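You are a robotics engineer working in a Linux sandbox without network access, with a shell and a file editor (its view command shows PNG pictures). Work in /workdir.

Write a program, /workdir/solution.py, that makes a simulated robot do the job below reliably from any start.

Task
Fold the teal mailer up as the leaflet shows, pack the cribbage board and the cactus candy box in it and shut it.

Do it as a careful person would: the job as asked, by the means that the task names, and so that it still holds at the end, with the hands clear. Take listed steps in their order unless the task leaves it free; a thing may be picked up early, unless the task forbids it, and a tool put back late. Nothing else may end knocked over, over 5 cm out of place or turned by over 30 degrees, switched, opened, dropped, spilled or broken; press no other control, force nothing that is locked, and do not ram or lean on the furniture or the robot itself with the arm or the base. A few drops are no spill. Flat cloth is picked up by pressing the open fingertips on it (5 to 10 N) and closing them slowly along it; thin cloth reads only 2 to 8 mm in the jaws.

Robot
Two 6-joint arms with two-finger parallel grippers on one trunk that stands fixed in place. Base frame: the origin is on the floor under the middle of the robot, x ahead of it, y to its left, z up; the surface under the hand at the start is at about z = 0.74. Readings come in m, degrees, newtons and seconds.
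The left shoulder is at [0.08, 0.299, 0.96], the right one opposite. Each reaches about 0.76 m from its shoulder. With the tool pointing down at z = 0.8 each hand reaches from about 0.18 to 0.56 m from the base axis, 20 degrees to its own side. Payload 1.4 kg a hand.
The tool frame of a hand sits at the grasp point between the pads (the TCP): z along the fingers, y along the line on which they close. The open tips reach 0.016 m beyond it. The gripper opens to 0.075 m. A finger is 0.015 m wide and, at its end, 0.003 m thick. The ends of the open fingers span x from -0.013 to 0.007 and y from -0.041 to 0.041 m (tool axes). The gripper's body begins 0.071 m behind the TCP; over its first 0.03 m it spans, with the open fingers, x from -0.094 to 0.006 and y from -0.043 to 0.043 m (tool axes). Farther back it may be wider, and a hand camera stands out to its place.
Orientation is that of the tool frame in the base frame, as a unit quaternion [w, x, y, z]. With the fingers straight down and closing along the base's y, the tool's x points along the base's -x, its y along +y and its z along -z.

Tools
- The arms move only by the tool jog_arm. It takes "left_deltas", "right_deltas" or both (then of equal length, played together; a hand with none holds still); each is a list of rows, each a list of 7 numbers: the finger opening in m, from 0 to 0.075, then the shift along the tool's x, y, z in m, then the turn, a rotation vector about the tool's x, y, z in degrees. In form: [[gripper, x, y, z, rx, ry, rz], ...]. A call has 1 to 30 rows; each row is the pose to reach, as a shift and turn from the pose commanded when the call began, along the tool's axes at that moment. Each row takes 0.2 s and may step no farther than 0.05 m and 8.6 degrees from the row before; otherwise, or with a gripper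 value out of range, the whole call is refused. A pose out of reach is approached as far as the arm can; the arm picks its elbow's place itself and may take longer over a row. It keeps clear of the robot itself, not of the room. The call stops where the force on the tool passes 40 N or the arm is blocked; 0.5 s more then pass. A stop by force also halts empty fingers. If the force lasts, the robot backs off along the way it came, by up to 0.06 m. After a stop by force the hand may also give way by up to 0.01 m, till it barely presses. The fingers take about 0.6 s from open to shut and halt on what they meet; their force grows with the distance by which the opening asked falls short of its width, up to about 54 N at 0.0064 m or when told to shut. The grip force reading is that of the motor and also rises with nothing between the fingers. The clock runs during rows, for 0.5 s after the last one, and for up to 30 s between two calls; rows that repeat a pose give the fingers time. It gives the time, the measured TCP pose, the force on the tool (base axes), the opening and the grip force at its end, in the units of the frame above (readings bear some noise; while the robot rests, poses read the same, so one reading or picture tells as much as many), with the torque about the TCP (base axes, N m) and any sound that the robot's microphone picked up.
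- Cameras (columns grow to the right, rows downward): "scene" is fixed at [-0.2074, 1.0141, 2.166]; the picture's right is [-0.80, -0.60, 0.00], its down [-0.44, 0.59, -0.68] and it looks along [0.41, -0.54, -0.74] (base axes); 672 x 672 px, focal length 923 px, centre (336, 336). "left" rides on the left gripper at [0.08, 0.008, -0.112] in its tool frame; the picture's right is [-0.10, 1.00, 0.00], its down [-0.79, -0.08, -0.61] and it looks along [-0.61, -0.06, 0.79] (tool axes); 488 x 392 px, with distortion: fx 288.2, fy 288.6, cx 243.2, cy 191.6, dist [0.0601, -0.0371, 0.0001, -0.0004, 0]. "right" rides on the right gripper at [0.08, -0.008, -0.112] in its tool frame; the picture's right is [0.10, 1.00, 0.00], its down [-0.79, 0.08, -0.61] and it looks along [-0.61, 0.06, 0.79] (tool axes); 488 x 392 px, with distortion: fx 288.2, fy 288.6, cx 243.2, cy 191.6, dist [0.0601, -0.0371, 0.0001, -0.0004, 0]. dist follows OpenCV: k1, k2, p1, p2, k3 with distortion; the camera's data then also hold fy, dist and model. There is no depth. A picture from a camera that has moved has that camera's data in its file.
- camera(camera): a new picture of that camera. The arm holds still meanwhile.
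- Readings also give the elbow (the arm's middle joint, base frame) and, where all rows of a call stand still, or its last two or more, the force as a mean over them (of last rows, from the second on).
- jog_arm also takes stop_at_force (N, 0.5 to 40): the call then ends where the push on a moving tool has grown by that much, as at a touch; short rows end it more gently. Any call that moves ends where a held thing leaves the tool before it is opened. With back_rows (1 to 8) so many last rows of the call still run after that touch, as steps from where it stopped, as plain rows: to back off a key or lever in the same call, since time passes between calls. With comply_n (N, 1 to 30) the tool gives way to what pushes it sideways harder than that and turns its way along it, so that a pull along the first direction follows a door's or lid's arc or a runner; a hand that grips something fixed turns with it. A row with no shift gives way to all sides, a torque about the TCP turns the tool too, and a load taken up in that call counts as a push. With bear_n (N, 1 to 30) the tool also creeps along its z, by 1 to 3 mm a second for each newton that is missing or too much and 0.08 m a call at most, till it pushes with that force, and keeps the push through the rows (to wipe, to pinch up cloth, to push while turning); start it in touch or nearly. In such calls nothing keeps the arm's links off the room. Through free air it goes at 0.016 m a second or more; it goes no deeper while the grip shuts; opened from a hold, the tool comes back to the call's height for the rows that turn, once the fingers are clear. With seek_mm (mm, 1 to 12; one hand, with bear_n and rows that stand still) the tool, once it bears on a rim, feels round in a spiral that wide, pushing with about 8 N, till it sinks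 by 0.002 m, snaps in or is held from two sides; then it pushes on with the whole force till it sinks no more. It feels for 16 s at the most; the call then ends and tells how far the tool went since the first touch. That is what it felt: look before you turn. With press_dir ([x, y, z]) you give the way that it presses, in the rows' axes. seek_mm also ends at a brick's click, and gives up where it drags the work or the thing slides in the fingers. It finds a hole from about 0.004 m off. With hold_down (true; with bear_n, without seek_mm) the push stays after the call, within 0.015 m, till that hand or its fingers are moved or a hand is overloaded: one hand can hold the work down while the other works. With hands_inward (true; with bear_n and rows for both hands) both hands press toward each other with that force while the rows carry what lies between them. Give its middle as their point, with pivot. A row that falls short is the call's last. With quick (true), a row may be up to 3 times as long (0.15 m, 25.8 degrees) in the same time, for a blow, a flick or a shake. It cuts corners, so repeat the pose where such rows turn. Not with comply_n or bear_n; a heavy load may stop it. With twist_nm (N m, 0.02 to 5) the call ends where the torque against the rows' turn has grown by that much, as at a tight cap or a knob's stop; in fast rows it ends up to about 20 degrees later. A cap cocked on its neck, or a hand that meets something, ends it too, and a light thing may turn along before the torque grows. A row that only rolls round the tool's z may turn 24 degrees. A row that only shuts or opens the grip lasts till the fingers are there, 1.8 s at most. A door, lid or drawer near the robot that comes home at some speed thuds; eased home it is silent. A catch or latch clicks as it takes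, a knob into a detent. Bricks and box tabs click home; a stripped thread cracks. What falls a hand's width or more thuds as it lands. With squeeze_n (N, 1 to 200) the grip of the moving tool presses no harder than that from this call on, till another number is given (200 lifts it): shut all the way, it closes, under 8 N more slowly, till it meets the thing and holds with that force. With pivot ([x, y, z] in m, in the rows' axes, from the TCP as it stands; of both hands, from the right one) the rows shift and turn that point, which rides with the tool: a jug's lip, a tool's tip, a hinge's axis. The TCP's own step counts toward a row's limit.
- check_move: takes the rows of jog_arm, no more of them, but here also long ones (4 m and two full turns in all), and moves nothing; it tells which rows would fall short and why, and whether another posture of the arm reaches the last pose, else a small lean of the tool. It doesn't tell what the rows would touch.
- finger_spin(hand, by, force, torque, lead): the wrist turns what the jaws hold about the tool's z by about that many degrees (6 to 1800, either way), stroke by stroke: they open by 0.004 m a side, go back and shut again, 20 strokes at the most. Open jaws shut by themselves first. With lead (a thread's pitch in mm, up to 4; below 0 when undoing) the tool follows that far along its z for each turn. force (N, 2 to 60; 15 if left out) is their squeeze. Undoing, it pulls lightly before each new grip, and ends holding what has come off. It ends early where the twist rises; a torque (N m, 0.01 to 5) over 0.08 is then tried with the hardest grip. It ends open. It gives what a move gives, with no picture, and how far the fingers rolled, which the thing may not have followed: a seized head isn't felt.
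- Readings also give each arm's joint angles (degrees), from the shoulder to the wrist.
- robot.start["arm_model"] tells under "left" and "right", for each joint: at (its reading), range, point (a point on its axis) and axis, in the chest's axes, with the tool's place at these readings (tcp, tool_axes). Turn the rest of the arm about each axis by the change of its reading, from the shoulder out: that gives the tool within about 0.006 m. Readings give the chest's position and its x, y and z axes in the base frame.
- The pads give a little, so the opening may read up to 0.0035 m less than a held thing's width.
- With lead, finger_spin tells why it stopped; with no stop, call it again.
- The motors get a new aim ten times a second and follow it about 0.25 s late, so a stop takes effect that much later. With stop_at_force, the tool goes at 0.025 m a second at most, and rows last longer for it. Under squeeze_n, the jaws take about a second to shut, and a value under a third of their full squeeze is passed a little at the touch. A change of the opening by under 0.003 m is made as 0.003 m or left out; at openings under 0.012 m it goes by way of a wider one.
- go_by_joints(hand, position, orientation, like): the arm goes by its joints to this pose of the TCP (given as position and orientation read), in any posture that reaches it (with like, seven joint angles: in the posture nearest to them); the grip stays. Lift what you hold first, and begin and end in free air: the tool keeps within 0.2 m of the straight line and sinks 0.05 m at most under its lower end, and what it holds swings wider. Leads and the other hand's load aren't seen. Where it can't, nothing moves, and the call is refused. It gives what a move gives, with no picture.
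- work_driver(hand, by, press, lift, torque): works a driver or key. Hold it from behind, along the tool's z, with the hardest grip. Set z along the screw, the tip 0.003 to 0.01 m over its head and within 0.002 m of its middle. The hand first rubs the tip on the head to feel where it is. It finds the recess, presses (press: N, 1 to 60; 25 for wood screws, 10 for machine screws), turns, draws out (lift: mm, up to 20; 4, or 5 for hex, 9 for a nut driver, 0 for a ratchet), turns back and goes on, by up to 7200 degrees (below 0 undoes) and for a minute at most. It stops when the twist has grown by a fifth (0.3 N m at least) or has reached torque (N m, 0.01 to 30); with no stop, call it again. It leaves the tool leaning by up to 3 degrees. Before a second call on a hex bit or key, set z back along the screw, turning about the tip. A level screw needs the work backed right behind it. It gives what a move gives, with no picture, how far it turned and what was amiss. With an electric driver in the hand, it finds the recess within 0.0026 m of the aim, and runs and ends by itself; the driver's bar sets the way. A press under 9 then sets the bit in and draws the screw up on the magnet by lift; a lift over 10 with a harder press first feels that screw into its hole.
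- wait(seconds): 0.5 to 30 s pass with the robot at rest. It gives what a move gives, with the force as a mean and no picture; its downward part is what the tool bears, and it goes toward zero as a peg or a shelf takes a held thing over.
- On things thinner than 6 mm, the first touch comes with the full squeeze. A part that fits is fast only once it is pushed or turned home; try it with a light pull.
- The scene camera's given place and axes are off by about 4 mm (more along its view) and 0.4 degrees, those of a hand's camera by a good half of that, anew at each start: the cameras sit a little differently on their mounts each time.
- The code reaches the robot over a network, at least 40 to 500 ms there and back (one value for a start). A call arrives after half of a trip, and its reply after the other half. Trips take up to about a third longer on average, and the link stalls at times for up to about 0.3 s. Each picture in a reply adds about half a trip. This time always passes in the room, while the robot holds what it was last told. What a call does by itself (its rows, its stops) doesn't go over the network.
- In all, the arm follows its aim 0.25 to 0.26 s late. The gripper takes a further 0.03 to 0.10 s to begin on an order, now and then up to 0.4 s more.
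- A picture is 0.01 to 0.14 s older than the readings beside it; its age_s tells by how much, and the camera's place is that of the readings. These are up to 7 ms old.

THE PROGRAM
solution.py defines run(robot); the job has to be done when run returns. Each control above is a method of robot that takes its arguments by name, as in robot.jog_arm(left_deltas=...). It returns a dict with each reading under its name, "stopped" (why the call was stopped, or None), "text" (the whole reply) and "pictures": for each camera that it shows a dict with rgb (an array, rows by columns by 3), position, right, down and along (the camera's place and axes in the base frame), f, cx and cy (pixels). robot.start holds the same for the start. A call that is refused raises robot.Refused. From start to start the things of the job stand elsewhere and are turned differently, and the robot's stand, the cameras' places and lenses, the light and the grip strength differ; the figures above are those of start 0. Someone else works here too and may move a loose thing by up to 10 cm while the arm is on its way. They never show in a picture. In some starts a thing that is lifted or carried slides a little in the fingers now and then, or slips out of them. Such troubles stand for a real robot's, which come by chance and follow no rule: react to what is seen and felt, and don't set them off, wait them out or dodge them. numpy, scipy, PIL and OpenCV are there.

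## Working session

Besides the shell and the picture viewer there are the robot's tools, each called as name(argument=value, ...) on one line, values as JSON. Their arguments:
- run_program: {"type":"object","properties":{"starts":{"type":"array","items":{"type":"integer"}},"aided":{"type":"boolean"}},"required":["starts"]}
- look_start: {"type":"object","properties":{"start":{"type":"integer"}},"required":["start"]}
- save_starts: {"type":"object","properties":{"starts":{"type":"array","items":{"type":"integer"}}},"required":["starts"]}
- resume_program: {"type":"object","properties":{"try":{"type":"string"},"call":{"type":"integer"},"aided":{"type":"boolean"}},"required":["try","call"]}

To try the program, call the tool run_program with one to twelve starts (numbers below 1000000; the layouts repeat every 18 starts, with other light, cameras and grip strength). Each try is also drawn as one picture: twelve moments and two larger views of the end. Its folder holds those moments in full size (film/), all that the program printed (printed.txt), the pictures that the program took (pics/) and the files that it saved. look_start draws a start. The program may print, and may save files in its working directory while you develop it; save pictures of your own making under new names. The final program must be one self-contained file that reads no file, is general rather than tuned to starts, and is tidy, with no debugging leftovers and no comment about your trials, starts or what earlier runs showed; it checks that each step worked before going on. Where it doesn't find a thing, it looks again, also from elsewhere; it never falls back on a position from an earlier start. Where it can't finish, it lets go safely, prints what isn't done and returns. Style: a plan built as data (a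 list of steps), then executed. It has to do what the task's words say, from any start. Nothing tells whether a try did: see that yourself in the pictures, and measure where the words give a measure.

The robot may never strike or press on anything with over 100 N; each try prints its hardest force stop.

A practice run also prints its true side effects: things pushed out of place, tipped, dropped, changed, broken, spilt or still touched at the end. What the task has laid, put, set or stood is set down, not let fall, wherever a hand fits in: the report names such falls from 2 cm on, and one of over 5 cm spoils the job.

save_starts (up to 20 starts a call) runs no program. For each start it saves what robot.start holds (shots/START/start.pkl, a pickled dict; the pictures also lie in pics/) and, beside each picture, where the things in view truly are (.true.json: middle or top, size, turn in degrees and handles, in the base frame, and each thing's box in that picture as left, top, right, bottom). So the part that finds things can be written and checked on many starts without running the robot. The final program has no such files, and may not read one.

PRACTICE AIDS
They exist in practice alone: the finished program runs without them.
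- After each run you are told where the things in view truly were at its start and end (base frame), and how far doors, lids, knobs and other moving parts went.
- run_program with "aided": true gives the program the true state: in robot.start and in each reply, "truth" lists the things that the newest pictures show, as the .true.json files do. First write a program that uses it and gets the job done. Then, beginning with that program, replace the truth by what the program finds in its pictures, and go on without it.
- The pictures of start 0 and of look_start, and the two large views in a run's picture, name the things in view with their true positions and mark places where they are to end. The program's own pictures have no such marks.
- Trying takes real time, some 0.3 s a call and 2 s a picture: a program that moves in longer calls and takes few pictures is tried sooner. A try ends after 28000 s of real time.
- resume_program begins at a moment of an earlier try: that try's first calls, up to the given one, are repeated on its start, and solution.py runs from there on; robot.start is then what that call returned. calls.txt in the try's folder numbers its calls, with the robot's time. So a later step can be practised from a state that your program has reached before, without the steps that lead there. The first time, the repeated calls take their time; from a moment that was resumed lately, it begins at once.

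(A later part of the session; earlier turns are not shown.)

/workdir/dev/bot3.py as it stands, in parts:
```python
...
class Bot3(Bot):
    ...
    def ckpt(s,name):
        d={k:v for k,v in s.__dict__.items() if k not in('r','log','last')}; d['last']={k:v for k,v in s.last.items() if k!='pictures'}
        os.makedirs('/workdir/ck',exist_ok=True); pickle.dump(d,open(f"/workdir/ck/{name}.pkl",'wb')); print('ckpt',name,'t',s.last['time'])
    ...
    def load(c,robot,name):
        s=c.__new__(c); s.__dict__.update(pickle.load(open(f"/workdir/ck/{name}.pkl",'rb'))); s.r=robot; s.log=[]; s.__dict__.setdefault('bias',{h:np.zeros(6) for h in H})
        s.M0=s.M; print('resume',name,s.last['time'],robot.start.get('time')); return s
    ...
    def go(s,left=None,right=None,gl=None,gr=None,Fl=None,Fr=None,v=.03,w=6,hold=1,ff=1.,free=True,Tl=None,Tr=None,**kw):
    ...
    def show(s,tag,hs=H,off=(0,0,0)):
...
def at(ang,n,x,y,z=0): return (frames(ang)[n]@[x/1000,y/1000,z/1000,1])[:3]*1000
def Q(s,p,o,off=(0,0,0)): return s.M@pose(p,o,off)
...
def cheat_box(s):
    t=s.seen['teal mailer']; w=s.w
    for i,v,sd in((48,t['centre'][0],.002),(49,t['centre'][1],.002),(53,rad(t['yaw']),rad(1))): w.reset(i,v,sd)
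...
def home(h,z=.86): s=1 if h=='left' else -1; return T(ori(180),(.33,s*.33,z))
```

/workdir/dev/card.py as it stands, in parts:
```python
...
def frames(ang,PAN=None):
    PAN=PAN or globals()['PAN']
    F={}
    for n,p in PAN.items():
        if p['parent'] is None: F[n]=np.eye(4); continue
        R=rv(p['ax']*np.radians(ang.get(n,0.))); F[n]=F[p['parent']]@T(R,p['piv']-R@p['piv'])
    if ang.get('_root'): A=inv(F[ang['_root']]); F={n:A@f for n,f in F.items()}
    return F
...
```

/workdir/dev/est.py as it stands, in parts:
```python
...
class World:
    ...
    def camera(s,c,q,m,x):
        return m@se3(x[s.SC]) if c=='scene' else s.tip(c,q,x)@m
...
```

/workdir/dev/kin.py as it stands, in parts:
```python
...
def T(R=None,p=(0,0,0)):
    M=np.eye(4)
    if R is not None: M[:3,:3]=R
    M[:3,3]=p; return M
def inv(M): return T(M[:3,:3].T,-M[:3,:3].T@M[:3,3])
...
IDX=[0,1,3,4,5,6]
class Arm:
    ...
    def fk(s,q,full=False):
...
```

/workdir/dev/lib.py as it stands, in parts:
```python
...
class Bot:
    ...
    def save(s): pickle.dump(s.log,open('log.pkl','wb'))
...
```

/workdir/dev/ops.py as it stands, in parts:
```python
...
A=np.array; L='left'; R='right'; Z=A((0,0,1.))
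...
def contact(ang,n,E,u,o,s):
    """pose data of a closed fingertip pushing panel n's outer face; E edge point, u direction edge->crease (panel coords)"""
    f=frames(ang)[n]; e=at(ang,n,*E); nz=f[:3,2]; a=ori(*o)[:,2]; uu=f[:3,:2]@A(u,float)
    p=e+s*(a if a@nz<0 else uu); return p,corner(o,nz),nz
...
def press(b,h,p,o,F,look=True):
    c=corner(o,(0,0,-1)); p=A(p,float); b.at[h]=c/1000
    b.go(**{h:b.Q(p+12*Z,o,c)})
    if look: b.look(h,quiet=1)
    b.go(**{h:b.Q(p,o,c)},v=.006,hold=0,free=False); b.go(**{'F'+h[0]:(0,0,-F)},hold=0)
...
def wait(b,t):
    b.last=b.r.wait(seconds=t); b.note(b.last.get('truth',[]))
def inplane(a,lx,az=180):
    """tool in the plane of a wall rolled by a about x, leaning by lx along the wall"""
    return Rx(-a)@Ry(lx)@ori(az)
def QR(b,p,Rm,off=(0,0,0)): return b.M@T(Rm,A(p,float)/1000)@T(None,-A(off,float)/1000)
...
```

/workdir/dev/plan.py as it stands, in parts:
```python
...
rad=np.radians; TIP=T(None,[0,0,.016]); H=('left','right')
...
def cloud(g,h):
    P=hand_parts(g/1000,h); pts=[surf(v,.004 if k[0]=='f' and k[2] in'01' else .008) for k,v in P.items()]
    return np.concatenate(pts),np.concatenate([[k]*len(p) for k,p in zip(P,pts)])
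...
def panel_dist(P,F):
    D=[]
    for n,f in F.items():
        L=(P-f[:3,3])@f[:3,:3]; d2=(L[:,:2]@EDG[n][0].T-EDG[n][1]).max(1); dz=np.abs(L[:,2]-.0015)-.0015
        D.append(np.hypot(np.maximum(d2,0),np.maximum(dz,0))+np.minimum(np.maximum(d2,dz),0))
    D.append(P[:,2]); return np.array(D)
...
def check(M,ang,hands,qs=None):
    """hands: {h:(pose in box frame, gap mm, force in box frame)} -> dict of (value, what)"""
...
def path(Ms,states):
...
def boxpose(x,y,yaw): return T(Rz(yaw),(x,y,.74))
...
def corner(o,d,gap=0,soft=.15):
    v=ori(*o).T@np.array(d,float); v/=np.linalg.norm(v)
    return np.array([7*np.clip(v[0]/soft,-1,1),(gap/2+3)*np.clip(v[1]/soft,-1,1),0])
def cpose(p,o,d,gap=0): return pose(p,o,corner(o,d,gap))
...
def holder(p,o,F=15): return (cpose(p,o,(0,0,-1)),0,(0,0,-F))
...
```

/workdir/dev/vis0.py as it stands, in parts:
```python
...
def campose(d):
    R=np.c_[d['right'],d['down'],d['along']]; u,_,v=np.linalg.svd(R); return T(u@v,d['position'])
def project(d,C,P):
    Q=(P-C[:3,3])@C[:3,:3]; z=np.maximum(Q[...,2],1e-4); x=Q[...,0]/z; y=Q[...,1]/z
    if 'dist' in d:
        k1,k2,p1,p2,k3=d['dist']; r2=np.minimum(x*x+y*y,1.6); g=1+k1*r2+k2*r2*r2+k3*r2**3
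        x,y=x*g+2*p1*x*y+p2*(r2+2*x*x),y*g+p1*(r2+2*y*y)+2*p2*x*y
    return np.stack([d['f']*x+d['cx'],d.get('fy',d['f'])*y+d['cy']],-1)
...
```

View /workdir/pics/m.png

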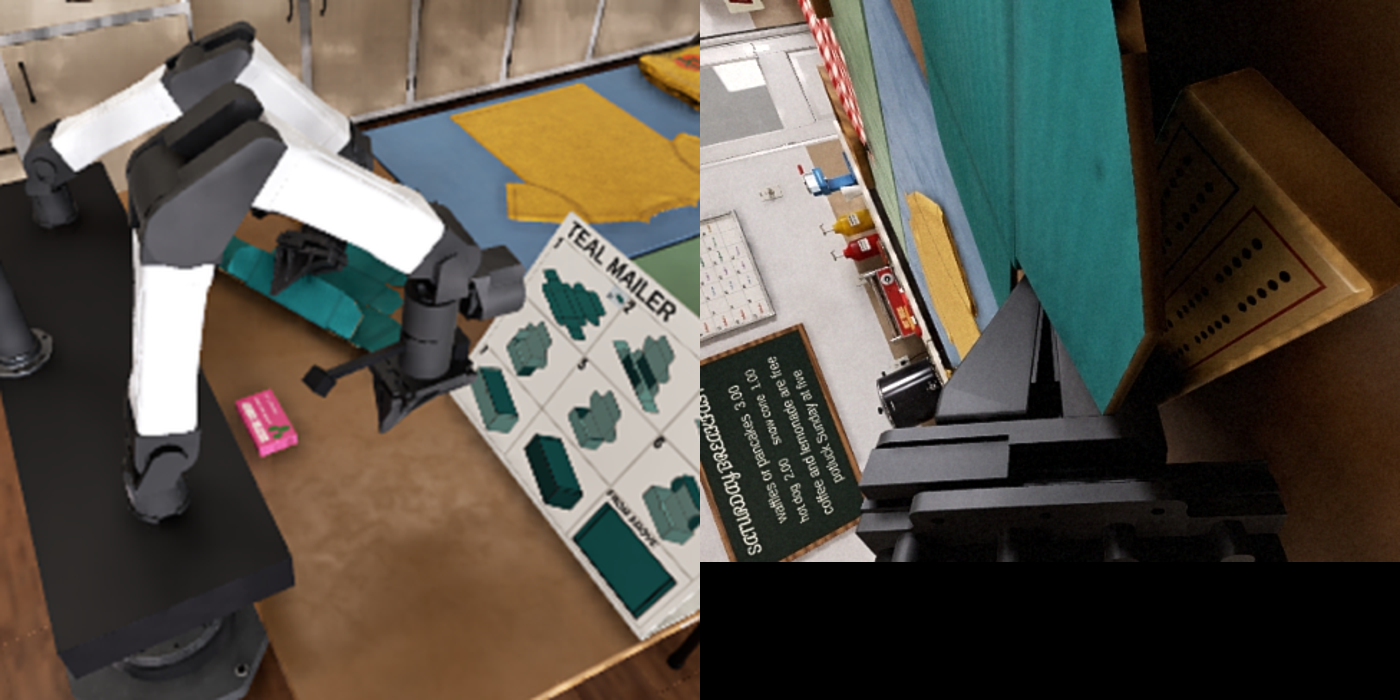

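```bash
cd /workdir; sed -n 77,90p runs/041_start11/calls.txt; cat > solution.py <<'EOF'
import sys; sys.path.insert(0,'/workdir/dev')
from ops import *
@guarded
def run(robot):
    b=Bot3.load(robot,'e'); Q=b.Q
    b.go(right=home(R))
    def info(t):
        qc=b.arm[L].ik(b.cmd[L],b.q(L))[0]; b.show(t,[L]); print('    ',np.degrees(b.q(L)).round(),np.degrees(qc-b.q(L)).round(1),b.last['left_torque'])
    b.go(left=Q((-25,0,120),(180,0,0)),gl=0)
    for a,lx in((52,-14),(52,-28)):
        for z in(70,45,30,15,5):
            b.go(left=QR(b,(-25,-20,z),inplane(a,lx))); info(f'{a} {lx} z{z}')
        b.cam('scene'); b.cam(L); b.cam(R)
EOF
```

```text
77 112.2 s jog_arm
78 114.0 s jog_arm
79 115.3 s jog_arm
80 118.7 s jog_arm
81 122.0 s jog_arm
82 134.6 s wait
83 138.3 s jog_arm
84 139.9 s jog_arm
85 141.4 s jog_arm
86 141.6 s camera
87 146.7 s jog_arm
88 151.7 s jog_arm
89 151.8 s camera
90 153.5 s jog_arm
```

resume_program(try="041_start11", call=89, aided=true)

```text
start 11: the program ran to its end; ended at 176 s after 18 calls; force stops 0; side effects: prize box is still touched; picture: runs/042_start11/film.png
truly, at the start (base frame, m): teal mailer middle [0.408, 0.015, 0.741], turned -99.0 degrees; cribbage board middle [0.529, 0.264, 0.748], turned 51.0 degrees; teal mailer inside top [0.412, 0.014, 0.743], turned -99.0 degrees; cactus candy box middle [0.23, -0.163, 0.749], turned 91.0 degrees; teal mailer right front ear middle [0.31, -0.079, 0.741], turned to -0.0 degrees (shut 90.0, open 0.0); teal mailer right outer wall middle [0.389, -0.104, 0.741], turned to -0.0 degrees (shut 90.0, open 0.0); teal mailer right wall top middle [0.383, -0.138, 0.741], turned to -0.0 degrees (shut 90.0, open 0.0); teal mailer right inner wall middle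 [0.378, -0.172, 0.741], turned to -0.0 degrees (shut 90.0, open 0.0); teal mailer front wall middle [0.326, 0.028, 0.741], turned to 0.0 degrees (shut 90.0, open 0.0); teal mailer right back ear middle [0.471, -0.104, 0.741], turned to 0.0 degrees (shut 90.0, open 0.0); teal mailer back wall middle [0.49, 0.001, 0.741], turned to -0.0 degrees (shut 90.0, open 0.0); teal mailer left front ear middle [0.344, 0.134, 0.741], turned to -0.0 degrees (shut 90.0, open 0.0); teal mailer right lid wing middle [0.554, -0.11, 0.741], turned to 0.0 degrees (shut 90.0, open 0.0); teal mailer left outer wall middle [0.427, 0.133, 0.741], turned to -0.0 degrees (shut 90.0, open 0.0); teal mailer lid middle [0.57, -0.011, 0.741], turned to -0.0 degrees (shut 90.0, open 0.0); teal mailer left back ear middle [0.505, 0.108, 0.741], turned to 0.0 degrees (shut 90.0, open 0.0)
truly, at the end (base frame, m): teal mailer middle [0.395, 0.062, 0.741], turned -65.0 degrees; cribbage board middle [0.51, 0.288, 0.748], turned 22.0 degrees; teal mailer inside top [0.398, 0.063, 0.743], turned -65.0 degrees; cactus candy box middle [0.23, -0.163, 0.749], turned 91.0 degrees; teal mailer front wall middle [0.341, 0.036, 0.772], turned to 74.2 degrees (shut 90.0, open 0.0); teal mailer left outer wall middle [0.343, 0.17, 0.742], turned to 0.0 degrees (shut 90.0, open 0.0); teal mailer left front ear middle [0.294, 0.133, 0.77], turned to -1.2 degrees (shut 90.0, open 0.0); teal mailer back wall middle [0.47, 0.098, 0.742], turned to 0.0 degrees (shut 90.0, open 0.0); teal mailer left back ear middle [0.422, 0.194, 0.742], turned to 1.2 degrees (shut 90.0, open 0.0); teal mailer left wall top middle [0.328, 0.202, 0.742], turned to 0.1 degrees (shut 90.0, open 0.0); teal mailer right front ear middle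 [0.387, -0.061, 0.77], turned to -0.0 degrees (shut 90.0, open 0.0); teal mailer right outer wall middle [0.446, -0.047, 0.742], turned to 0.1 degrees (shut 90.0, open 0.0); teal mailer left inner wall middle [0.314, 0.232, 0.742], turned to -0.0 degrees (shut 90.0, open 0.0); teal mailer right back ear middle [0.515, 0.0, 0.742], turned to 0.4 degrees (shut 90.0, open 0.0); teal mailer lid middle [0.543, 0.132, 0.742], turned to 0.2 degrees (shut 90.0, open 0.0); teal mailer right wall top middle [0.461, -0.078, 0.742], turned to 0.0 degrees (shut 90.0, open 0.0)
truly, parts that move: teal mailer right front ear turns from 90 (shut) to 0 (open) degrees: -0 at the start, -0 to 0.2 on the way, -0 at the end; teal mailer right outer wall turns from 90 (shut) to 0 (open) degrees: -0 at the start, -0 to 0.9 on the way, 0.1 at the end; teal mailer right wall top turns from 90 (shut) to 0 (open) degrees: -0 at the start, -0 to 0.1 on the way, 0 at the end; teal mailer right inner wall turns from 90 (shut) to 0 (open) degrees: -0 at the start, -0.1 to -0 on the way, -0.1 at the end; teal mailer front wall turns from 90 (shut) to 0 (open) degrees: 0 at the start, 0 to 126.1 on the way, 74.2 at the end; teal mailer right back ear turns from 90 (shut) to 0 (open) degrees: 0 at the start, 0 to 0.4 on the way, 0.4 at the end; teal mailer back wall turns from 90 (shut) to 0 (open) degrees: -0 at the start, -0 to 14.9 on the way, 0 at the end; teal mailer left front ear turns from 90 (shut) to 0 (open) degrees: -0 at the start, -1.2 to -0 on the way, -1.2 at the end
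resume e 151.7 151.8
   IK fails left 0.056 [ 19.  72.  44.  88.  45. -53.]
   warn ljoint=-15(J4)
52 -14 z70 |l[0.7 5.7 54.8] e[25.7 25.7 -15.2] F[0 -0 1] fw=74 lbe=1 lfe=-1 llw=1
     [ 20.  71.  44.  88.  46. -53.] [-0.3  1.6 -0.9 -0.5 -0.4 -0.6] [0.04, 0.01, -0.02]
   IK fails left 0.037 [ 19.  74.  45.  88.  45. -53.]
   warn ljoint=0(J4)
52 -14 z45 |l[-9.2 -5.4 29.1] e[15.8 14.6 -15.9] F[0 0 -0] fw=74 lbe=1 lfe=-1
     [ 20.  74.  45.  88.  45. -53.] [-0.4  0.8  0.2 -0.3 -0.4 -0.6] [0.06, 0.03, 0.03]
   IK fails left 0.028 [ 19.  76.  45.  88.  45. -53.]
   warn ljoint=2(J4)
52 -14 z30 |l[-13.7 -10.1 18.0] e[11.3 9.9 -12.0] F[-1 -1 1] fw=74 lbe=1 lfe=-1
     [ 20.  76.  46.  88.  45. -53.] [-0.4  1.2 -0.7  0.2 -0.2 -0.6] [0.01, -0.02, -0.04]
   IK fails left 0.021 [ 19.  78.  44.  88.  45. -53.]
   warn ljoint=4(J4)
52 -14 z15 |l[-16.6 -13.7 8.8] e[8.4 6.3 -6.2] F[-1 -1 0] fw=74 lbe=1 lfe=-1
     [ 20.  78.  45.  88.  45. -53.] [-0.4  1.6 -1.7  0.  -0.1 -0.6] [0.01, 0.02, 0.01]
   IK fails left 0.016 [ 19.  80.  44.  88.  45. -53.]
   warn ljoint=5(J4)
52 -14 z5 |l[-13.1 -12.4 5.7] e[11.9 7.6 0.7] F[-2 -2 4] fw=74 lbe=1 lfe=-1
     [ 20.  79.  44.  89.  44. -53.] [-0.3  2.  -0.9 -1.1  0.7 -0.6] [0.01, 0.02, -0.01]
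52 -28 z70 |l[-32.4 -26.1 64.2] e[-7.4 -6.1 -5.8] F[-0 -0 -1] fw=74 lbe=1 lfe=-1
     [ 16.  58.  74.  74.  37. -48.] [-0.2 -0.3 -1.5 -0.4 -0.8  0.5] [0.04, -0.01, -0.04]
52 -28 z45 |l[-29.5 -21.4 45.3] e[-4.5 -1.4 0.3] F[-1 -2 0] fw=74 lbe=1 lfe=-1
     [ 16.  60.  73.  71.  37. -48.] [ 0.   1.3 -0.5 -0.8 -0.8  0.5] [0.01, -0.03, -0.03]
52 -28 z30 |l[-29.4 -21.0 29.1] e[-4.4 -1.0 -0.9] F[0 -1 1] fw=74 lbe=1 lfe=-1
     [ 16.  63.  73.  69.  37. -48.] [ 0.   1.3 -0.7 -0.6 -0.8  0.5] [0.02, 0.03, -0.03]
52 -28 z15 |l[-26.6 -18.7 14.1] e[-1.6 1.3 -0.9] F[-1 -1 1] fw=74 lbe=1 lfe=-1
     [ 16.  65.  72.  67.  37. -48.] [ 0.   1.  -1.1 -0.4 -0.6  0.5] [0.02, 0.01, 0.01]
52 -28 z5 |l[-24.4 -18.1 9.0] e[0.6 1.9 4.0] F[-1 -1 2] fw=74 lbe=1 lfe=-1
     [ 16.  66.  71.  67.  36. -48.] [ 0.   1.3 -0.5 -1.2 -0.1  0.4] [0.0, 0.04, -0.02]
```

```bash
cd /workdir; ls runs/042_start11/pics; python3 - <<'EOF'
from PIL import Image
import glob
a=Image.open('runs/042_start11/film/'+sorted(glob.os.listdir('runs/042_start11/film'))[-1])
c=Image.open(sorted(glob.glob('runs/042_start11/pics/*scene.png'))[-1]); d=Image.open('runs/041_start11/pics/097_scene.png')
W=Image.new('RGB',(1400,700)); W.paste(c.crop((150,50,600,500)).resize((700,700),Image.LANCZOS),(0,0)); W.paste(d.crop((150,50,600,500)).resize((700,700),Image.LANCZOS),(700,0)); W.save('pics/m.png')
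EOF
```

```text
114_right.json
114_right.png
124_scene.json
124_scene.png
125_left.json
125_left.png
126_right.json
126_right.png
132_scene.json
132_scene.png
133_left.json
133_left.png
134_right.json
134_right.png
```

View /workdir/pics/m.png

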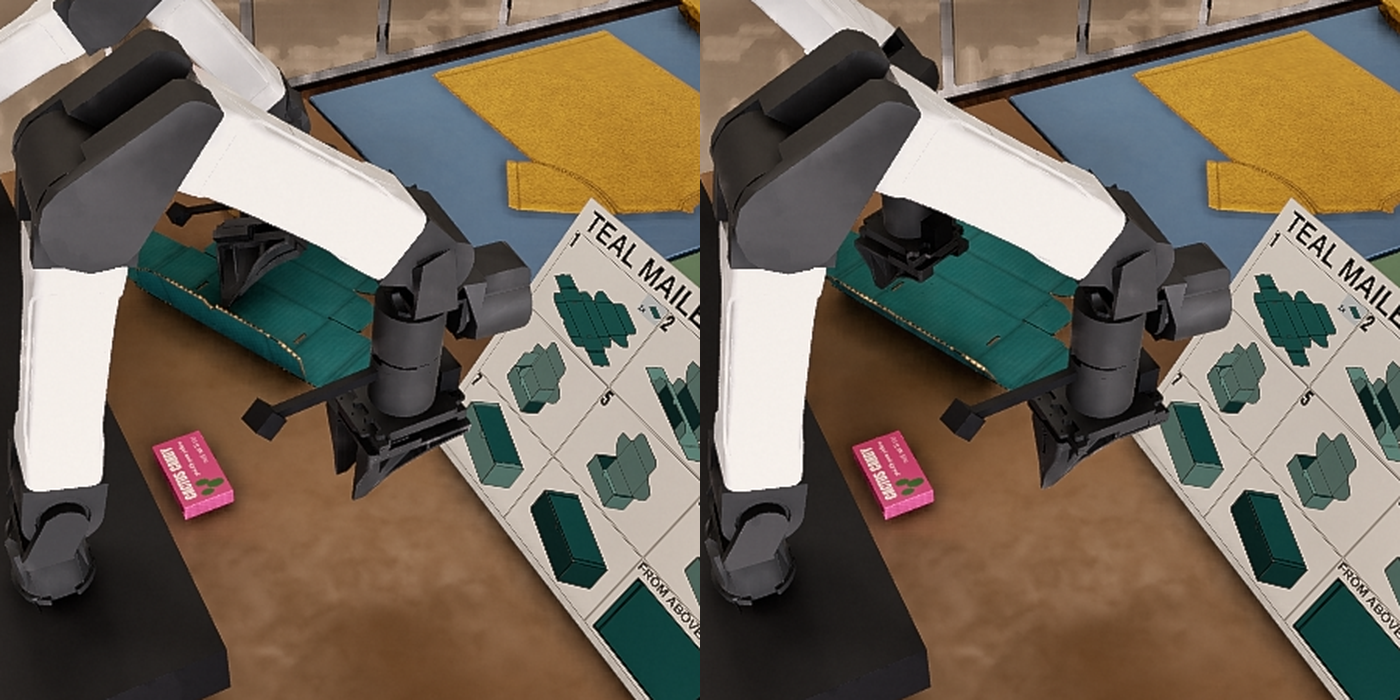

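```bash
cd /workdir; cat dev/vis0.py; cat > /tmp/o.py <<'EOF'
import sys; sys.path.insert(0,'/workdir/dev')
from plan import *
from vis0 import *
out=[]
for S,h in((0,'right'),(3,'left'),(7,'right'),(11,'right'),(5,'left'),(9,'right')):
    st=pickle.load(open(f'/workdir/shots/{S}/start.pkl','rb')); d=st['pictures']['scene']; C=campose(d); arm=Arm(st,h)
    q=rad(np.array(st[h+'_joint angles'])[IDX]); M,J,p=arm.fk(q,True); Ax=J[3:].T
    s=Ax[4]*np.sign(Ax[4]@(p[4]-p[5])); G=M@TIP
    if S==0: print([(inv(G)@np.r_[x,1])[:3].round(3) for x in p[3:]],G[:3,:3].T@s)
    c=project(d,C,p[4][None])[0]; k=4; x0,y0=(c-[60,50]).astype(int); im=cv2.resize(np.pad(d['rgb'],((100,100),(100,100),(0,0)))[y0+100:y0+220,x0+100:x0+220],None,fx=k,fy=k,interpolation=cv2.INTER_CUBIC); im=(255*(im/255)**.6).astype(np.uint8).copy()
    W=(G@[-.044,0,0,1])[:3]; W=W+G[:3,2]*((p[4]-W)@G[:3,2])
    for t in np.arange(0,.121,.02):
        u=(project(d,C,(W+s*t)[None])[0]-[x0,y0])*k; cv2.circle(im,tuple(u.astype(int)),2,(255,0,0),-1)
    for r in(.03,):
      for t in(.04,.10):
        v=cyl(W+s*t,W+s*(t+.001),r,24)[:24]; u=(project(d,C,v)-[x0,y0])*k; cv2.polylines(im,[u.astype(np.int32)],True,(0,255,0),1)
    out.append(im)
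cv2.imwrite('/workdir/pics/m.png',np.vstack([np.hstack(out[:3]),np.hstack(out[3:])])[:,:,::-1])
print((inv(G)@np.r_[W,1]))
EOF
python3 /tmp/o.py
```

```text
import numpy as np, json, cv2
from kin import *
def load(path):
    d=json.load(open(path+'.json')); d['rgb']=cv2.imread(path+'.png')[:,:,::-1].copy(); return d
def campose(d):
    R=np.c_[d['right'],d['down'],d['along']]; u,_,v=np.linalg.svd(R); return T(u@v,d['position'])
def project(d,C,P):
    Q=(P-C[:3,3])@C[:3,:3]; z=np.maximum(Q[...,2],1e-4); x=Q[...,0]/z; y=Q[...,1]/z
    if 'dist' in d:
        k1,k2,p1,p2,k3=d['dist']; r2=np.minimum(x*x+y*y,1.6); g=1+k1*r2+k2*r2*r2+k3*r2**3
        x,y=x*g+2*p1*x*y+p2*(r2+2*x*x),y*g+p1*(r2+2*y*y)+2*p2*x*y
    return np.stack([d['f']*x+d['cx'],d.get('fy',d['f'])*y+d['cy']],-1)
def rect(d,C,M,x0,x1,y0,y1,s,z=0.003):
    X,Y=np.meshgrid(np.arange(x0,x1,s),np.arange(y1,y0,-s))
    P=np.stack([X,Y,np.full_like(X,z)],-1)@M[:3,:3].T+M[:3,3]
    uv=project(d,C,P).astype(np.float32)-0.5
    return cv2.remap(d['rgb'],uv[...,0],uv[...,1],cv2.INTER_CUBIC)
[array([-0.044, -0.001, -0.256]), array([-0.081, -0.015, -0.182]), array([-0.044, -0.   , -0.147])] [-9.28487098e-01 -3.71364659e-01  1.14746182e-05]
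[-4.40000000e-02 -1.89084859e-16 -1.82333551e-01  1.00000000e+00]
```

View /workdir/pics/m.png

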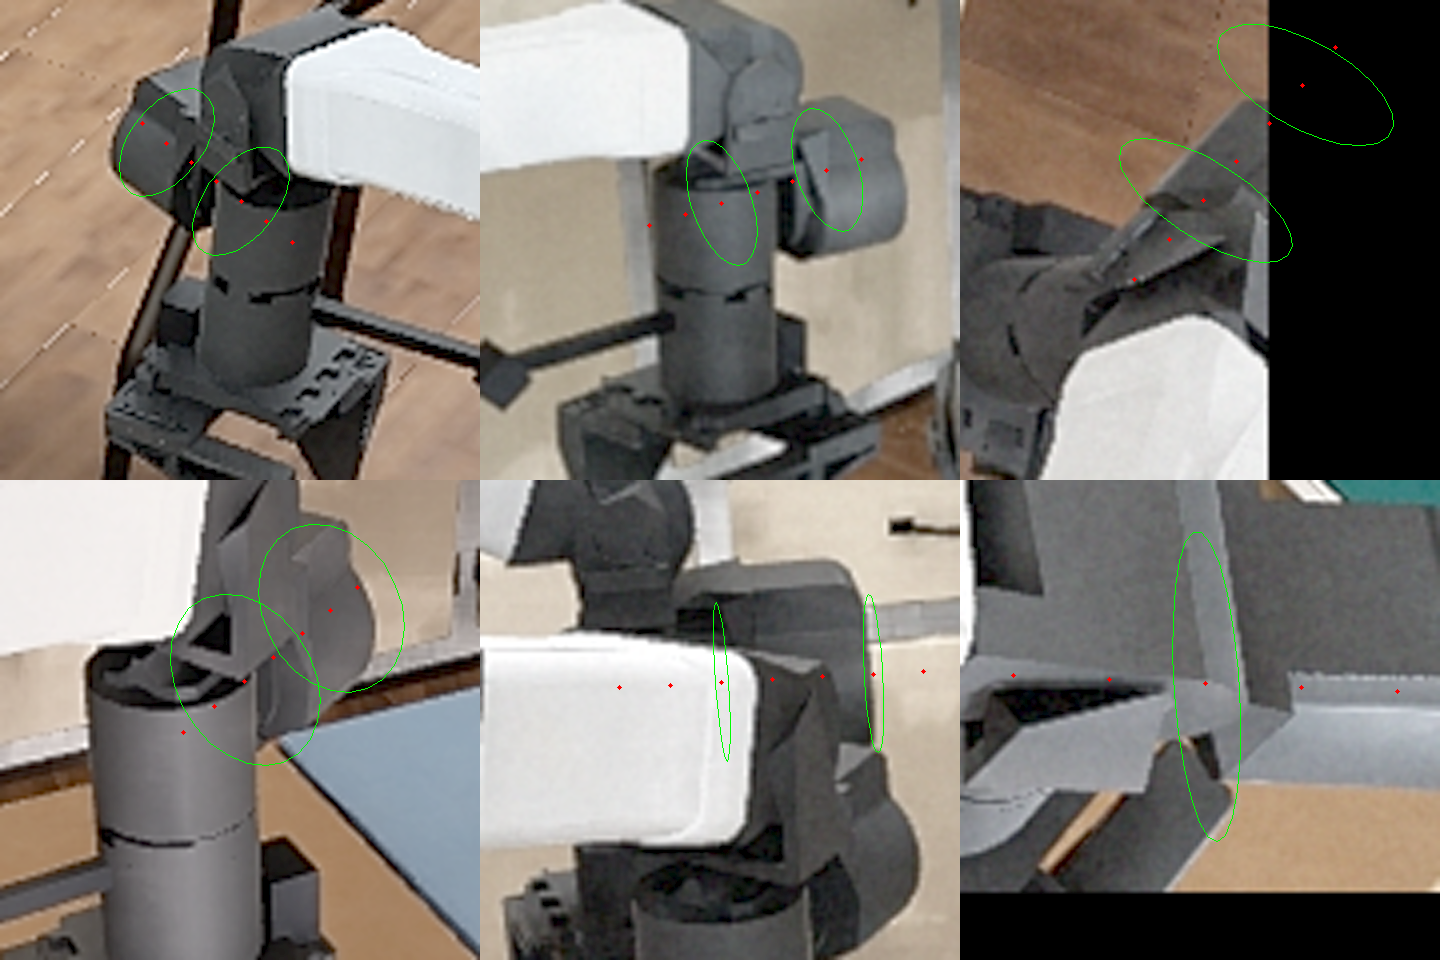

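```bash
cd /workdir; cat > solution.py <<'EOF'
import sys; sys.path.insert(0,'/workdir/dev')
from ops import *
@guarded
def run(robot):
    s=robot.start
    print({k:v for k,v in s.items() if k.startswith('left')})
    b=Bot3.load(robot,'c')
    G=QR(b,(-25,-51.5,1.5),inplane(52,-14),(0,0,5)); q,e=b.w.ik(L,G,b.qd[L]); print(np.degrees(q).round(1),e,np.degrees(b.w.x[:6]).round(1),np.degrees(b.bias[L]).round(1))
    for c in('scene',L,R):
        r=robot.camera(camera=c); print([(t['centre'],t['yaw']) for t in r['truth'] if 'crib' in t['name']])
EOF
```

```text
(no output)
```

resume_program(try="041_start11", call=81, aided=true)

```text
start 11: the program ran to its end; ended at 123 s after 3 calls; force stops 0; side effects: prize box is still touched; prize box front is still touched; prize box does not stay where it was left; picture: runs/043_start11/film.png
truly, at the start (base frame, m): teal mailer middle [0.408, 0.015, 0.741], turned -99.0 degrees; cribbage board middle [0.529, 0.264, 0.748], turned 51.0 degrees; teal mailer inside top [0.412, 0.014, 0.743], turned -99.0 degrees; cactus candy box middle [0.23, -0.163, 0.749], turned 91.0 degrees; teal mailer right front ear middle [0.31, -0.079, 0.741], turned to -0.0 degrees (shut 90.0, open 0.0); teal mailer right outer wall middle [0.389, -0.104, 0.741], turned to -0.0 degrees (shut 90.0, open 0.0); teal mailer right wall top middle [0.383, -0.138, 0.741], turned to -0.0 degrees (shut 90.0, open 0.0); teal mailer right inner wall middle [0.378, -0.172, 0.741], turned to -0.0 degrees (shut 90.0, open 0.0); teal mailer front wall middle [0.326, 0.028, 0.741], turned to 0.0 degrees (shut 90.0, open 0.0); teal mailer right back ear middle [0.471, -0.104, 0.741], turned to 0.0 degrees (shut 90.0, open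 0.0); teal mailer back wall middle [0.49, 0.001, 0.741], turned to -0.0 degrees (shut 90.0, open 0.0); teal mailer left front ear middle [0.344, 0.134, 0.741], turned to -0.0 degrees (shut 90.0, open 0.0); teal mailer right lid wing middle [0.554, -0.11, 0.741], turned to 0.0 degrees (shut 90.0, open 0.0); teal mailer left outer wall middle [0.427, 0.133, 0.741], turned to -0.0 degrees (shut 90.0, open 0.0); teal mailer lid middle [0.57, -0.011, 0.741], turned to -0.0 degrees (shut 90.0, open 0.0); teal mailer left back ear middle [0.505, 0.108, 0.741], turned to 0.0 degrees (shut 90.0, open 0.0)
truly, at the end (base frame, m): teal mailer middle [0.387, 0.061, 0.755], turned -65.0 degrees; cribbage board middle [0.511, 0.287, 0.748], turned 23.0 degrees; teal mailer inside top [0.391, 0.063, 0.755], turned -65.0 degrees; cactus candy box middle [0.23, -0.163, 0.749], turned 91.0 degrees; teal mailer front wall middle [0.363, 0.05, 0.789], turned to 123.0 degrees (shut 90.0, open 0.0); teal mailer left front ear middle [0.317, 0.148, 0.788], turned to -0.3 degrees (shut 90.0, open 0.0); teal mailer left outer wall middle [0.337, 0.171, 0.755], turned to 1.1 degrees (shut 90.0, open 0.0); teal mailer back wall middle [0.461, 0.095, 0.742], turned to 14.9 degrees (shut 90.0, open 0.0); teal mailer right front ear middle [0.407, -0.048, 0.788], turned to 0.0 degrees (shut 90.0, open 0.0); teal mailer right outer wall middle [0.437, -0.048, 0.755], turned to 0.9 degrees (shut 90.0, open 0.0); teal mailer left inner wall middle [0.309, 0.233, 0.757], turned to -0.0 degrees (shut 90.0, open 0.0); teal mailer right back ear middle [0.504, -0.003, 0.742], turned to 0.4 degrees (shut 90.0, open 0.0); teal mailer right wall top middle [0.452, -0.079, 0.756], turned to 0.0 degrees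 (shut 90.0, open 0.0); teal mailer lid middle [0.535, 0.129, 0.742], turned to 0.1 degrees (shut 90.0, open 0.0); teal mailer right inner wall middle [0.466, -0.11, 0.756], turned to -0.1 degrees (shut 90.0, open 0.0); teal mailer right lid wing middle [0.577, 0.038, 0.742], turned to 0.2 degrees (shut 90.0, open 0.0)
truly, parts that move: teal mailer right front ear turns from 90 (shut) to 0 (open) degrees: -0 at the start, -0 to 0.2 on the way, 0 at the end; teal mailer right outer wall turns from 90 (shut) to 0 (open) degrees: -0 at the start, -0 to 0.9 on the way, 0.9 at the end; teal mailer right wall top turns from 90 (shut) to 0 (open) degrees: -0 at the start, -0 to 0.1 on the way, 0 at the end; teal mailer right inner wall turns from 90 (shut) to 0 (open) degrees: -0 at the start, -0.1 to -0 on the way, -0.1 at the end; teal mailer front wall turns from 90 (shut) to 0 (open) degrees: 0 at the start, 0 to 123 on the way, 123 at the end; teal mailer right back ear turns from 90 (shut) to 0 (open) degrees: 0 at the start, 0 to 0.4 on the way, 0.4 at the end; teal mailer back wall turns from 90 (shut) to 0 (open) degrees: -0 at the start, -0 to 14.9 on the way, 14.9 at the end; teal mailer left front ear turns from 90 (shut) to 0 (open) degrees: -0 at the start, -0.3 to -0 on the way, -0.3 at the end
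{'left_position': [0.3492, 0.0779, 0.7863], 'left_orientation': [-0.168, 0.442, 0.775, -0.42], 'left_wrist_force': [-0.8, -1.4, 16.5], 'left_torque': [0.85, -1.25, -0.38], 'left_finger_gap': 0.0022, 'left_finger_force': 53.0, 'left_joint angles': [22.7, 68.3, 0.0, 60.3, 84.7, 45.0, -50.9], 'left_elbow': [0.3051, 0.1979, 1.058], "left joints allow a turn about the tool's z of": [60.0, -180.0]}
resume c 110.1 122.0
[ 22.1  71.5  60.9  81.   44.5 -51.7] 1.2956376681367011e-06 [ 0.5  0.4 -0.4 -3.2 -0.3  2.1] [-0.4  0.1 -0.1 -0.1 -0.  -0.6]
[([0.511, 0.287, 0.748], 23.0)]
[([0.511, 0.287, 0.748], 23.0)]
[([0.511, 0.287, 0.748], 23.0)]
```

```bash
cd /workdir
cat > solution.py <<'EOF'
import sys; sys.path.insert(0,'/workdir/dev')
from ops import *
@guarded
def run(robot):
    b=Bot3.load(robot,'f'); Q=b.Q; b.cheat_box()
    S=[(6,3,'e'),(25,14,'e'),(42,24,'e'),(56,30,195),(68,22,150),(80,9,103),(100,0,103),(120,-10,103),(135,-20,103),(150,-30,103)]
    for k,(w,l,y) in enumerate(S):
        if not k: continue
        ang=dict(bw=w,l=l); t=min(1,k/4); o=A((290,-57,-18))*(1-t)+A((262,-51,16))*t
        if y=='e': p,c,nz=contact(ang,'tf',(-72.6,224),(1,0),o,22); F=.5
        else: n='l' if y>114 else 'bw'; nz=frames(ang)[n][:3,2]; p=at(ang,n,-66,y); c=corner(o,nz); F=2.5
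        b.at[L]=np.zeros(3); b.go(left=Q(p,o,c),Fl=F*nz,v=.012); b.show(f'{w} {l}',[L],c)
        if k in(2,4,5,7,9): b.cam(L); b.cam('scene')
    wait(b,12); b.show('held')
    for w in(120,100,75):
        ang=dict(bw=w); nz=frames(ang)['bw'][:3,2]; b.go(left=Q(at(ang,'bw',-66,103),o,corner(o,nz)),Fl=(0,0,0),v=.012,hold=0)
    b.show('back'); b.go(left=Q((-150,110,70),o)); b.go(right=Q((84,-30,80),(273,22,-13)),Fr=(0,0,0)); b.show('free'); b.cam('scene'); b.ckpt('g')
EOF
```

```text
(no output)
```

resume_program(try="041_start11", call=110, aided=true)

```text
start 11: the program ran to its end; ended at 214 s after 26 calls; force stops 0; side effects: none; picture: runs/044_start11/film.png
truly, at the start (base frame, m): teal mailer middle [0.408, 0.015, 0.741], turned -99.0 degrees; cribbage board middle [0.529, 0.264, 0.748], turned 51.0 degrees; teal mailer inside top [0.412, 0.014, 0.743], turned -99.0 degrees; cactus candy box middle [0.23, -0.163, 0.749], turned 91.0 degrees; teal mailer right front ear middle [0.31, -0.079, 0.741], turned to -0.0 degrees (shut 90.0, open 0.0); teal mailer right outer wall middle [0.389, -0.104, 0.741], turned to -0.0 degrees (shut 90.0, open 0.0); teal mailer right wall top middle [0.383, -0.138, 0.741], turned to -0.0 degrees (shut 90.0, open 0.0); teal mailer right inner wall middle [0.378, -0.172, 0.741], turned to -0.0 degrees (shut 90.0, open 0.0); teal mailer front wall middle [0.326, 0.028, 0.741], turned to 0.0 degrees (shut 90.0, open 0.0); teal mailer right back ear middle [0.471, -0.104, 0.741], turned to 0.0 degrees (shut 90.0, open 0.0); teal mailer back wall middle [0.49, 0.001, 0.741], turned to -0.0 degrees (shut 90.0, open 0.0); teal mailer left front ear middle [0.344, 0.134, 0.741], turned to -0.0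 degrees (shut 90.0, open 0.0); teal mailer right lid wing middle [0.554, -0.11, 0.741], turned to 0.0 degrees (shut 90.0, open 0.0); teal mailer left outer wall middle [0.427, 0.133, 0.741], turned to -0.0 degrees (shut 90.0, open 0.0); teal mailer lid middle [0.57, -0.011, 0.741], turned to -0.0 degrees (shut 90.0, open 0.0); teal mailer left back ear middle [0.505, 0.108, 0.741], turned to 0.0 degrees (shut 90.0, open 0.0)
truly, at the end (base frame, m): teal mailer middle [0.362, 0.048, 0.742], turned -46.0 degrees; teal mailer inside top [0.365, 0.051, 0.743], turned -46.0 degrees; cactus candy box middle [0.23, -0.163, 0.749], turned 91.0 degrees; teal mailer left lid wing middle [0.398, 0.222, 0.803], turned to 1.2 degrees (shut 90.0, open 0.0); teal mailer right front ear middle [0.394, -0.071, 0.77], turned to -0.0 degrees (shut 90.0, open 0.0); teal mailer right outer wall middle [0.445, -0.038, 0.742], turned to 0.0 degrees (shut 90.0, open 0.0); teal mailer tuck flap middle [0.515, 0.195, 0.845], turned to 0.0 degrees (shut 90.0, open 0.0); teal mailer lid middle [0.468, 0.15, 0.803], turned to 0.4 degrees (shut 90.0, open 0.0); teal mailer front wall middle [0.319, 0.006, 0.771], turned to 73.8 degrees (shut 90.0, open 0.0); teal mailer right wall top middle [0.47, -0.063, 0.742], turned to 1.0 degrees (shut 90.0, open 0.0); teal mailer left back ear middle [0.343, 0.179, 0.758], turned to 1.2 degrees (shut 90.0, open 0.0); teal mailer right back ear middle [0.492, 0.024, 0.758], turned to 1.3 degrees (shut 90.0, open 0.0); teal mailer right inner wall middle [0.493, -0.088, 0.743], turned to 1.1 degrees (shut 90.0, open 0.0); teal mailer back wall middle [0.418, 0.102, 0.759], turned to 32.6 degrees (shut 90.0, open 0.0); teal mailer right lid wing middle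 [0.537, 0.077, 0.803], turned to 1.1 degrees (shut 90.0, open 0.0); teal mailer left front ear middle [0.244, 0.084, 0.77], turned to -1.1 degrees (shut 90.0, open 0.0)
truly, parts that move: teal mailer right front ear turns from 90 (shut) to 0 (open) degrees: -0 at the start, -0 to -0 on the way, -0 at the end; teal mailer right outer wall turns from 90 (shut) to 0 (open) degrees: -0 at the start, -0 to 2.7 on the way, 0 at the end; teal mailer right wall top turns from 90 (shut) to 0 (open) degrees: -0 at the start, -0 to 5.2 on the way, 1 at the end; teal mailer right inner wall turns from 90 (shut) to 0 (open) degrees: -0 at the start, -0.1 to 1.2 on the way, 1.1 at the end; teal mailer front wall turns from 90 (shut) to 0 (open) degrees: 0 at the start, 0 to 77.5 on the way, 73.8 at the end; teal mailer right back ear turns from 90 (shut) to 0 (open) degrees: 0 at the start, 0 to 1.4 on the way, 1.3 at the end; teal mailer back wall turns from 90 (shut) to 0 (open) degrees: -0 at the start, -0 to 74.4 on the way, 32.6 at the end; teal mailer left front ear turns from 90 (shut) to 0 (open) degrees: -0 at the start, -1.2 to -0 on the way, -1.1 at the end
resume f 176.6 176.9
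25 14 |l[-59.0 199.8 72.4] e[-4.4 2.0 -11.2] F[0 1 -2] |M[5 1 2] -1 t1 bw=20 fw=74 l=10 lbe=1 lfe=-1 llw=1 rbe=1 riw=1 row=1 rwt=1
42 24 |l[-60.7 154.0 124.8] e[-5.9 9.4 -5.3] F[-1 4 -1] |M[5 1 1] -1 t0 bw=45 fw=74 l=11 lbe=1 llw=1 rbe=1 riw=1 rlw=1 row=1 rwt=1
56 30 |l[-64.9 86.7 134.8] e[1.1 -7.2 0.9] F[-1 3 0] |M[5 0 1] -1 t0 bw=70 fw=74 l=9 lbe=1 llw=1 rbe=1 riw=1 rlw=1 row=1 rwt=1
68 22 |l[-66.1 73.0 99.9] e[-0.1 -3.7 4.4] F[-1 2 1] |M[5 0 1] -0 t0 bw=74 fw=74 l=6 lbe=1 llw=1 rbe=1 riw=1 rlw=1 rwt=1
80 9 |l[-66.1 56.9 55.4] e[-0.1 -5.0 3.5] F[-0 1 1] |M[1 -7 1] 4 t0 bw=70 fw=74 l=2 lbe=1 llw=2 rbe=1 riw=1 rwt=1
100 0 |l[-72.3 38.5 43.4] e[-6.3 -5.5 -9.1] F[-1 3 -1] |M[-2 -18 2] 11 t0 bw=68 fw=74 l=2 lbe=1 llw=2 rbe=1 riw=1 rwt=1
120 -10 |l[-73.1 25.7 37.3] e[-7.1 -1.4 -9.5] F[-2 3 -0] |M[-3 -24 2] 15 t0 bw=68 fw=74 l=2 lbe=1 llw=2 rbe=1 riw=1 rwt=1
135 -20 |l[-73.0 17.5 29.5] e[-7.0 1.3 -9.5] F[-1 2 -0] |M[-4 -28 1] 17 t0 bw=67 fw=74 l=2 lbe=1 llw=1 rbe=1 riw=1 rwt=1
150 -30 |l[-71.7 9.2 18.4] e[-5.7 1.6 -10.1] F[-2 2 1] |M[-4 -30 1] 19 t0 bw=68 fw=74 l=3 lbe=1 llw=1 rbe=1 riw=1 rwt=1
held |l[-68.6 14.4 19.2] e[-5.9 -0.0 -10.8] F[-1 2 -0] |r[66.8 -31.6 1.9] e[-0.0 -8.6 -3.9] F[0 -1 16] |M[-4 -31 1] 19 t0 bw=67 fw=74 l=3 lbe=1 llw=1 rbe=1 riw=1 rwt=1
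back |l[-66.5 71.7 48.1] e[-0.0 -1.4 0.5] F[-0 -1 0] |r[66.7 -31.7 1.9] e[-0.0 -8.7 -3.9] F[1 -2 16] |M[-4 -32 1] 20 t0 bw=51 fw=74 l=3 lbe=1 llw=1 rbe=1 riw=1 rlw=1 rwt=1
free |l[-149.2 109.3 70.1] e[0.8 -0.7 0.1] F[1 -2 1] |r[83.0 -32.8 80.0] e[-1.0 -2.8 -0.0] F[0 -0 -1] |M[-1 -36 2] 19 t0 bw=33 fw=74 lbe=1 llw=1 rbe=1 riw=1 rlw=1 rwt=1
ckpt g t 213.3
```

```bash
cd /workdir; cat > /tmp/e.py <<'EOF'
import sys; sys.path.insert(0,'/workdir/dev')
from plan import *
import itertools
M=boxpose(.39,.06,-65); c,lab=cloud(0,'right'); c=c[::2]; far=np.linalg.norm(c,axis=1)>.02
res=[]
Ff={fw:{k:v for k,v in frames(dict(fw=fw)).items() if k in('fw','rfe','lfe','base','row')} for fw in(80,60)}
Fb={l:{k:v for k,v in frames(dict(bw=138,l=l)).items() if k in('bw','l','tf','rbe','rlw','llw')} for l in range(0,-70,-8)}
for fw in(80,60):
  for x in(40,55):
    res=[]
    for az,lx,ly,y in itertools.product(range(0,360,30),(0,15,30,45),(0,-10,-20,-30),(-40,-32,-24)):
        G=cpose((x,y,3),(az,lx,ly),(0,0,-1)); P=(c@G[:3,:3].T+G[:3,3])[far]
        if panel_dist(P,Ff[fw]).min()<.003: continue
        for l in Fb:
            if panel_dist(P,Fb[l]).min()>.003 and (l<-60 or panel_dist(P,Fb[l-8]).min()>.003): res.append((l,az,lx,ly,y)); break
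    res.sort(reverse=True); print(fw,x); n=0
    for l,az,lx,ly,y in res:
        r=check(M,dict(fw=fw),dict(right=holder((x,y,3),(az,lx,ly),20)))
        if r['rjoint'][0]>5 and r['rshelf'][0]>20: print('  ',l,az,lx,ly,y,{k:round(v[0]) for k,v in r.items()}); n+=1
        if n>3: break
EOF
OMP_NUM_THREADS=1 python3 /tmp/e.py
```

```text
80 40
   -56 180 0 -10 -24 {'rcard': 6, 'rpen': 0, 'rjoint': 14, 'rflex': 19, 'rshelf': 132, 'rarm': 102}
   -56 0 15 -10 -24 {'rcard': 4, 'rpen': 0, 'rjoint': 50, 'rflex': 19, 'rshelf': 132, 'rarm': 109}
   -56 0 0 -10 -24 {'rcard': 5, 'rpen': 0, 'rjoint': 51, 'rflex': 19, 'rshelf': 131, 'rarm': 97}
   -64 180 0 0 -32 {'rcard': 8, 'rpen': 0, 'rjoint': 14, 'rflex': 20, 'rshelf': 156, 'rarm': 107}
80 55
   -56 180 0 -10 -24 {'rcard': 6, 'rpen': 0, 'rjoint': 16, 'rflex': 19, 'rshelf': 137, 'rarm': 102}
   -56 0 15 -10 -24 {'rcard': 4, 'rpen': 0, 'rjoint': 48, 'rflex': 19, 'rshelf': 137, 'rarm': 108}
   -56 0 0 -10 -24 {'rcard': 5, 'rpen': 0, 'rjoint': 51, 'rflex': 19, 'rshelf': 136, 'rarm': 98}
   -64 180 0 0 -32 {'rcard': 8, 'rpen': 0, 'rjoint': 16, 'rflex': 20, 'rshelf': 162, 'rarm': 107}
60 40
   -32 180 0 -20 -32 {'rcard': 7, 'rpen': 0, 'rjoint': 13, 'rflex': 14, 'rshelf': 94, 'rarm': 102}
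   -32 0 0 -20 -32 {'rcard': 7, 'rpen': 0, 'rjoint': 55, 'rflex': 18, 'rshelf': 98, 'rarm': 100}
   -40 180 15 -10 -40 {'rcard': 4, 'rpen': 0, 'rjoint': 17, 'rflex': 16, 'rshelf': 132, 'rarm': 99}
   -40 180 15 -20 -24 {'rcard': 5, 'rpen': 0, 'rjoint': 16, 'rflex': 13, 'rshelf': 114, 'rarm': 94}
60 55
   -32 180 0 -20 -32 {'rcard': 7, 'rpen': 0, 'rjoint': 15, 'rflex': 14, 'rshelf': 98, 'rarm': 102}
   -32 0 0 -20 -32 {'rcard': 7, 'rpen': 0, 'rjoint': 53, 'rflex': 18, 'rshelf': 103, 'rarm': 99}
   -40 180 15 -10 -40 {'rcard': 6, 'rpen': 0, 'rjoint': 19, 'rflex': 15, 'rshelf': 138, 'rarm': 99}
   -40 180 15 -20 -24 {'rcard': 7, 'rpen': 0, 'rjoint': 18, 'rflex': 14, 'rshelf': 120, 'rarm': 94}
```

```bash
cd /workdir; cat > solution.py <<'EOF'
import sys; sys.path.insert(0,'/workdir/dev')
from ops import *
@guarded
def run(robot):
    b=Bot3.load(robot,'f'); Q=b.Q; b.cheat_box()
    oR=(0,12,-10); b.go(right=Q((74,-30,85),(273,22,-13)),Fr=(0,0,0)); b.go(right=Q((42,-22,85),oR)); press(b,R,(42,-26,3),oR,22,look=False); b.show('press')
    S=[(6,3,'e'),(25,14,'e'),(42,20,'e'),(58,16,195),(70,10,150),(80,5,103),(100,0,103),(120,-10,103),(135,-20,103),(150,-30,103)]
    for k,(w,l,y) in enumerate(S):
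        if not k: continue
        ang=dict(bw=w,l=l); t=min(1,k/4); o=A((290,-57,-18))*(1-t)+A((262,-51,16))*t
        if y=='e': p,c,nz=contact(ang,'tf',(-72.6,224),(1,0),o,22); F=.5
        else: n='l' if y>114 else 'bw'; nz=frames(ang)[n][:3,2]; p=at(ang,n,-62,y); c=corner(o,nz); F=1.5 if k<5 else 2.5 if k<7 else 4
        b.at[L]=np.zeros(3); b.go(left=Q(p+3*Z,o,c),Fl=F*nz,v=.012); b.show(f'{w} {l}',[L],c)
        if k in(6,9): b.cam(L); b.cam('scene')
    wait(b,12); b.show('held')
    for w in(120,100,75):
        ang=dict(bw=w); nz=frames(ang)['bw'][:3,2]; b.go(left=Q(at(ang,'bw',-66,103),o,corner(o,nz)),Fl=(0,0,0),v=.012,hold=0)
    b.show('back'); b.go(left=Q((-150,110,70),o)); b.go(right=Q((42,-34,90),oR),Fr=(0,0,0)); b.show('free'); b.cam('scene'); b.ckpt('g')
EOF
```

```text
(no output)
```

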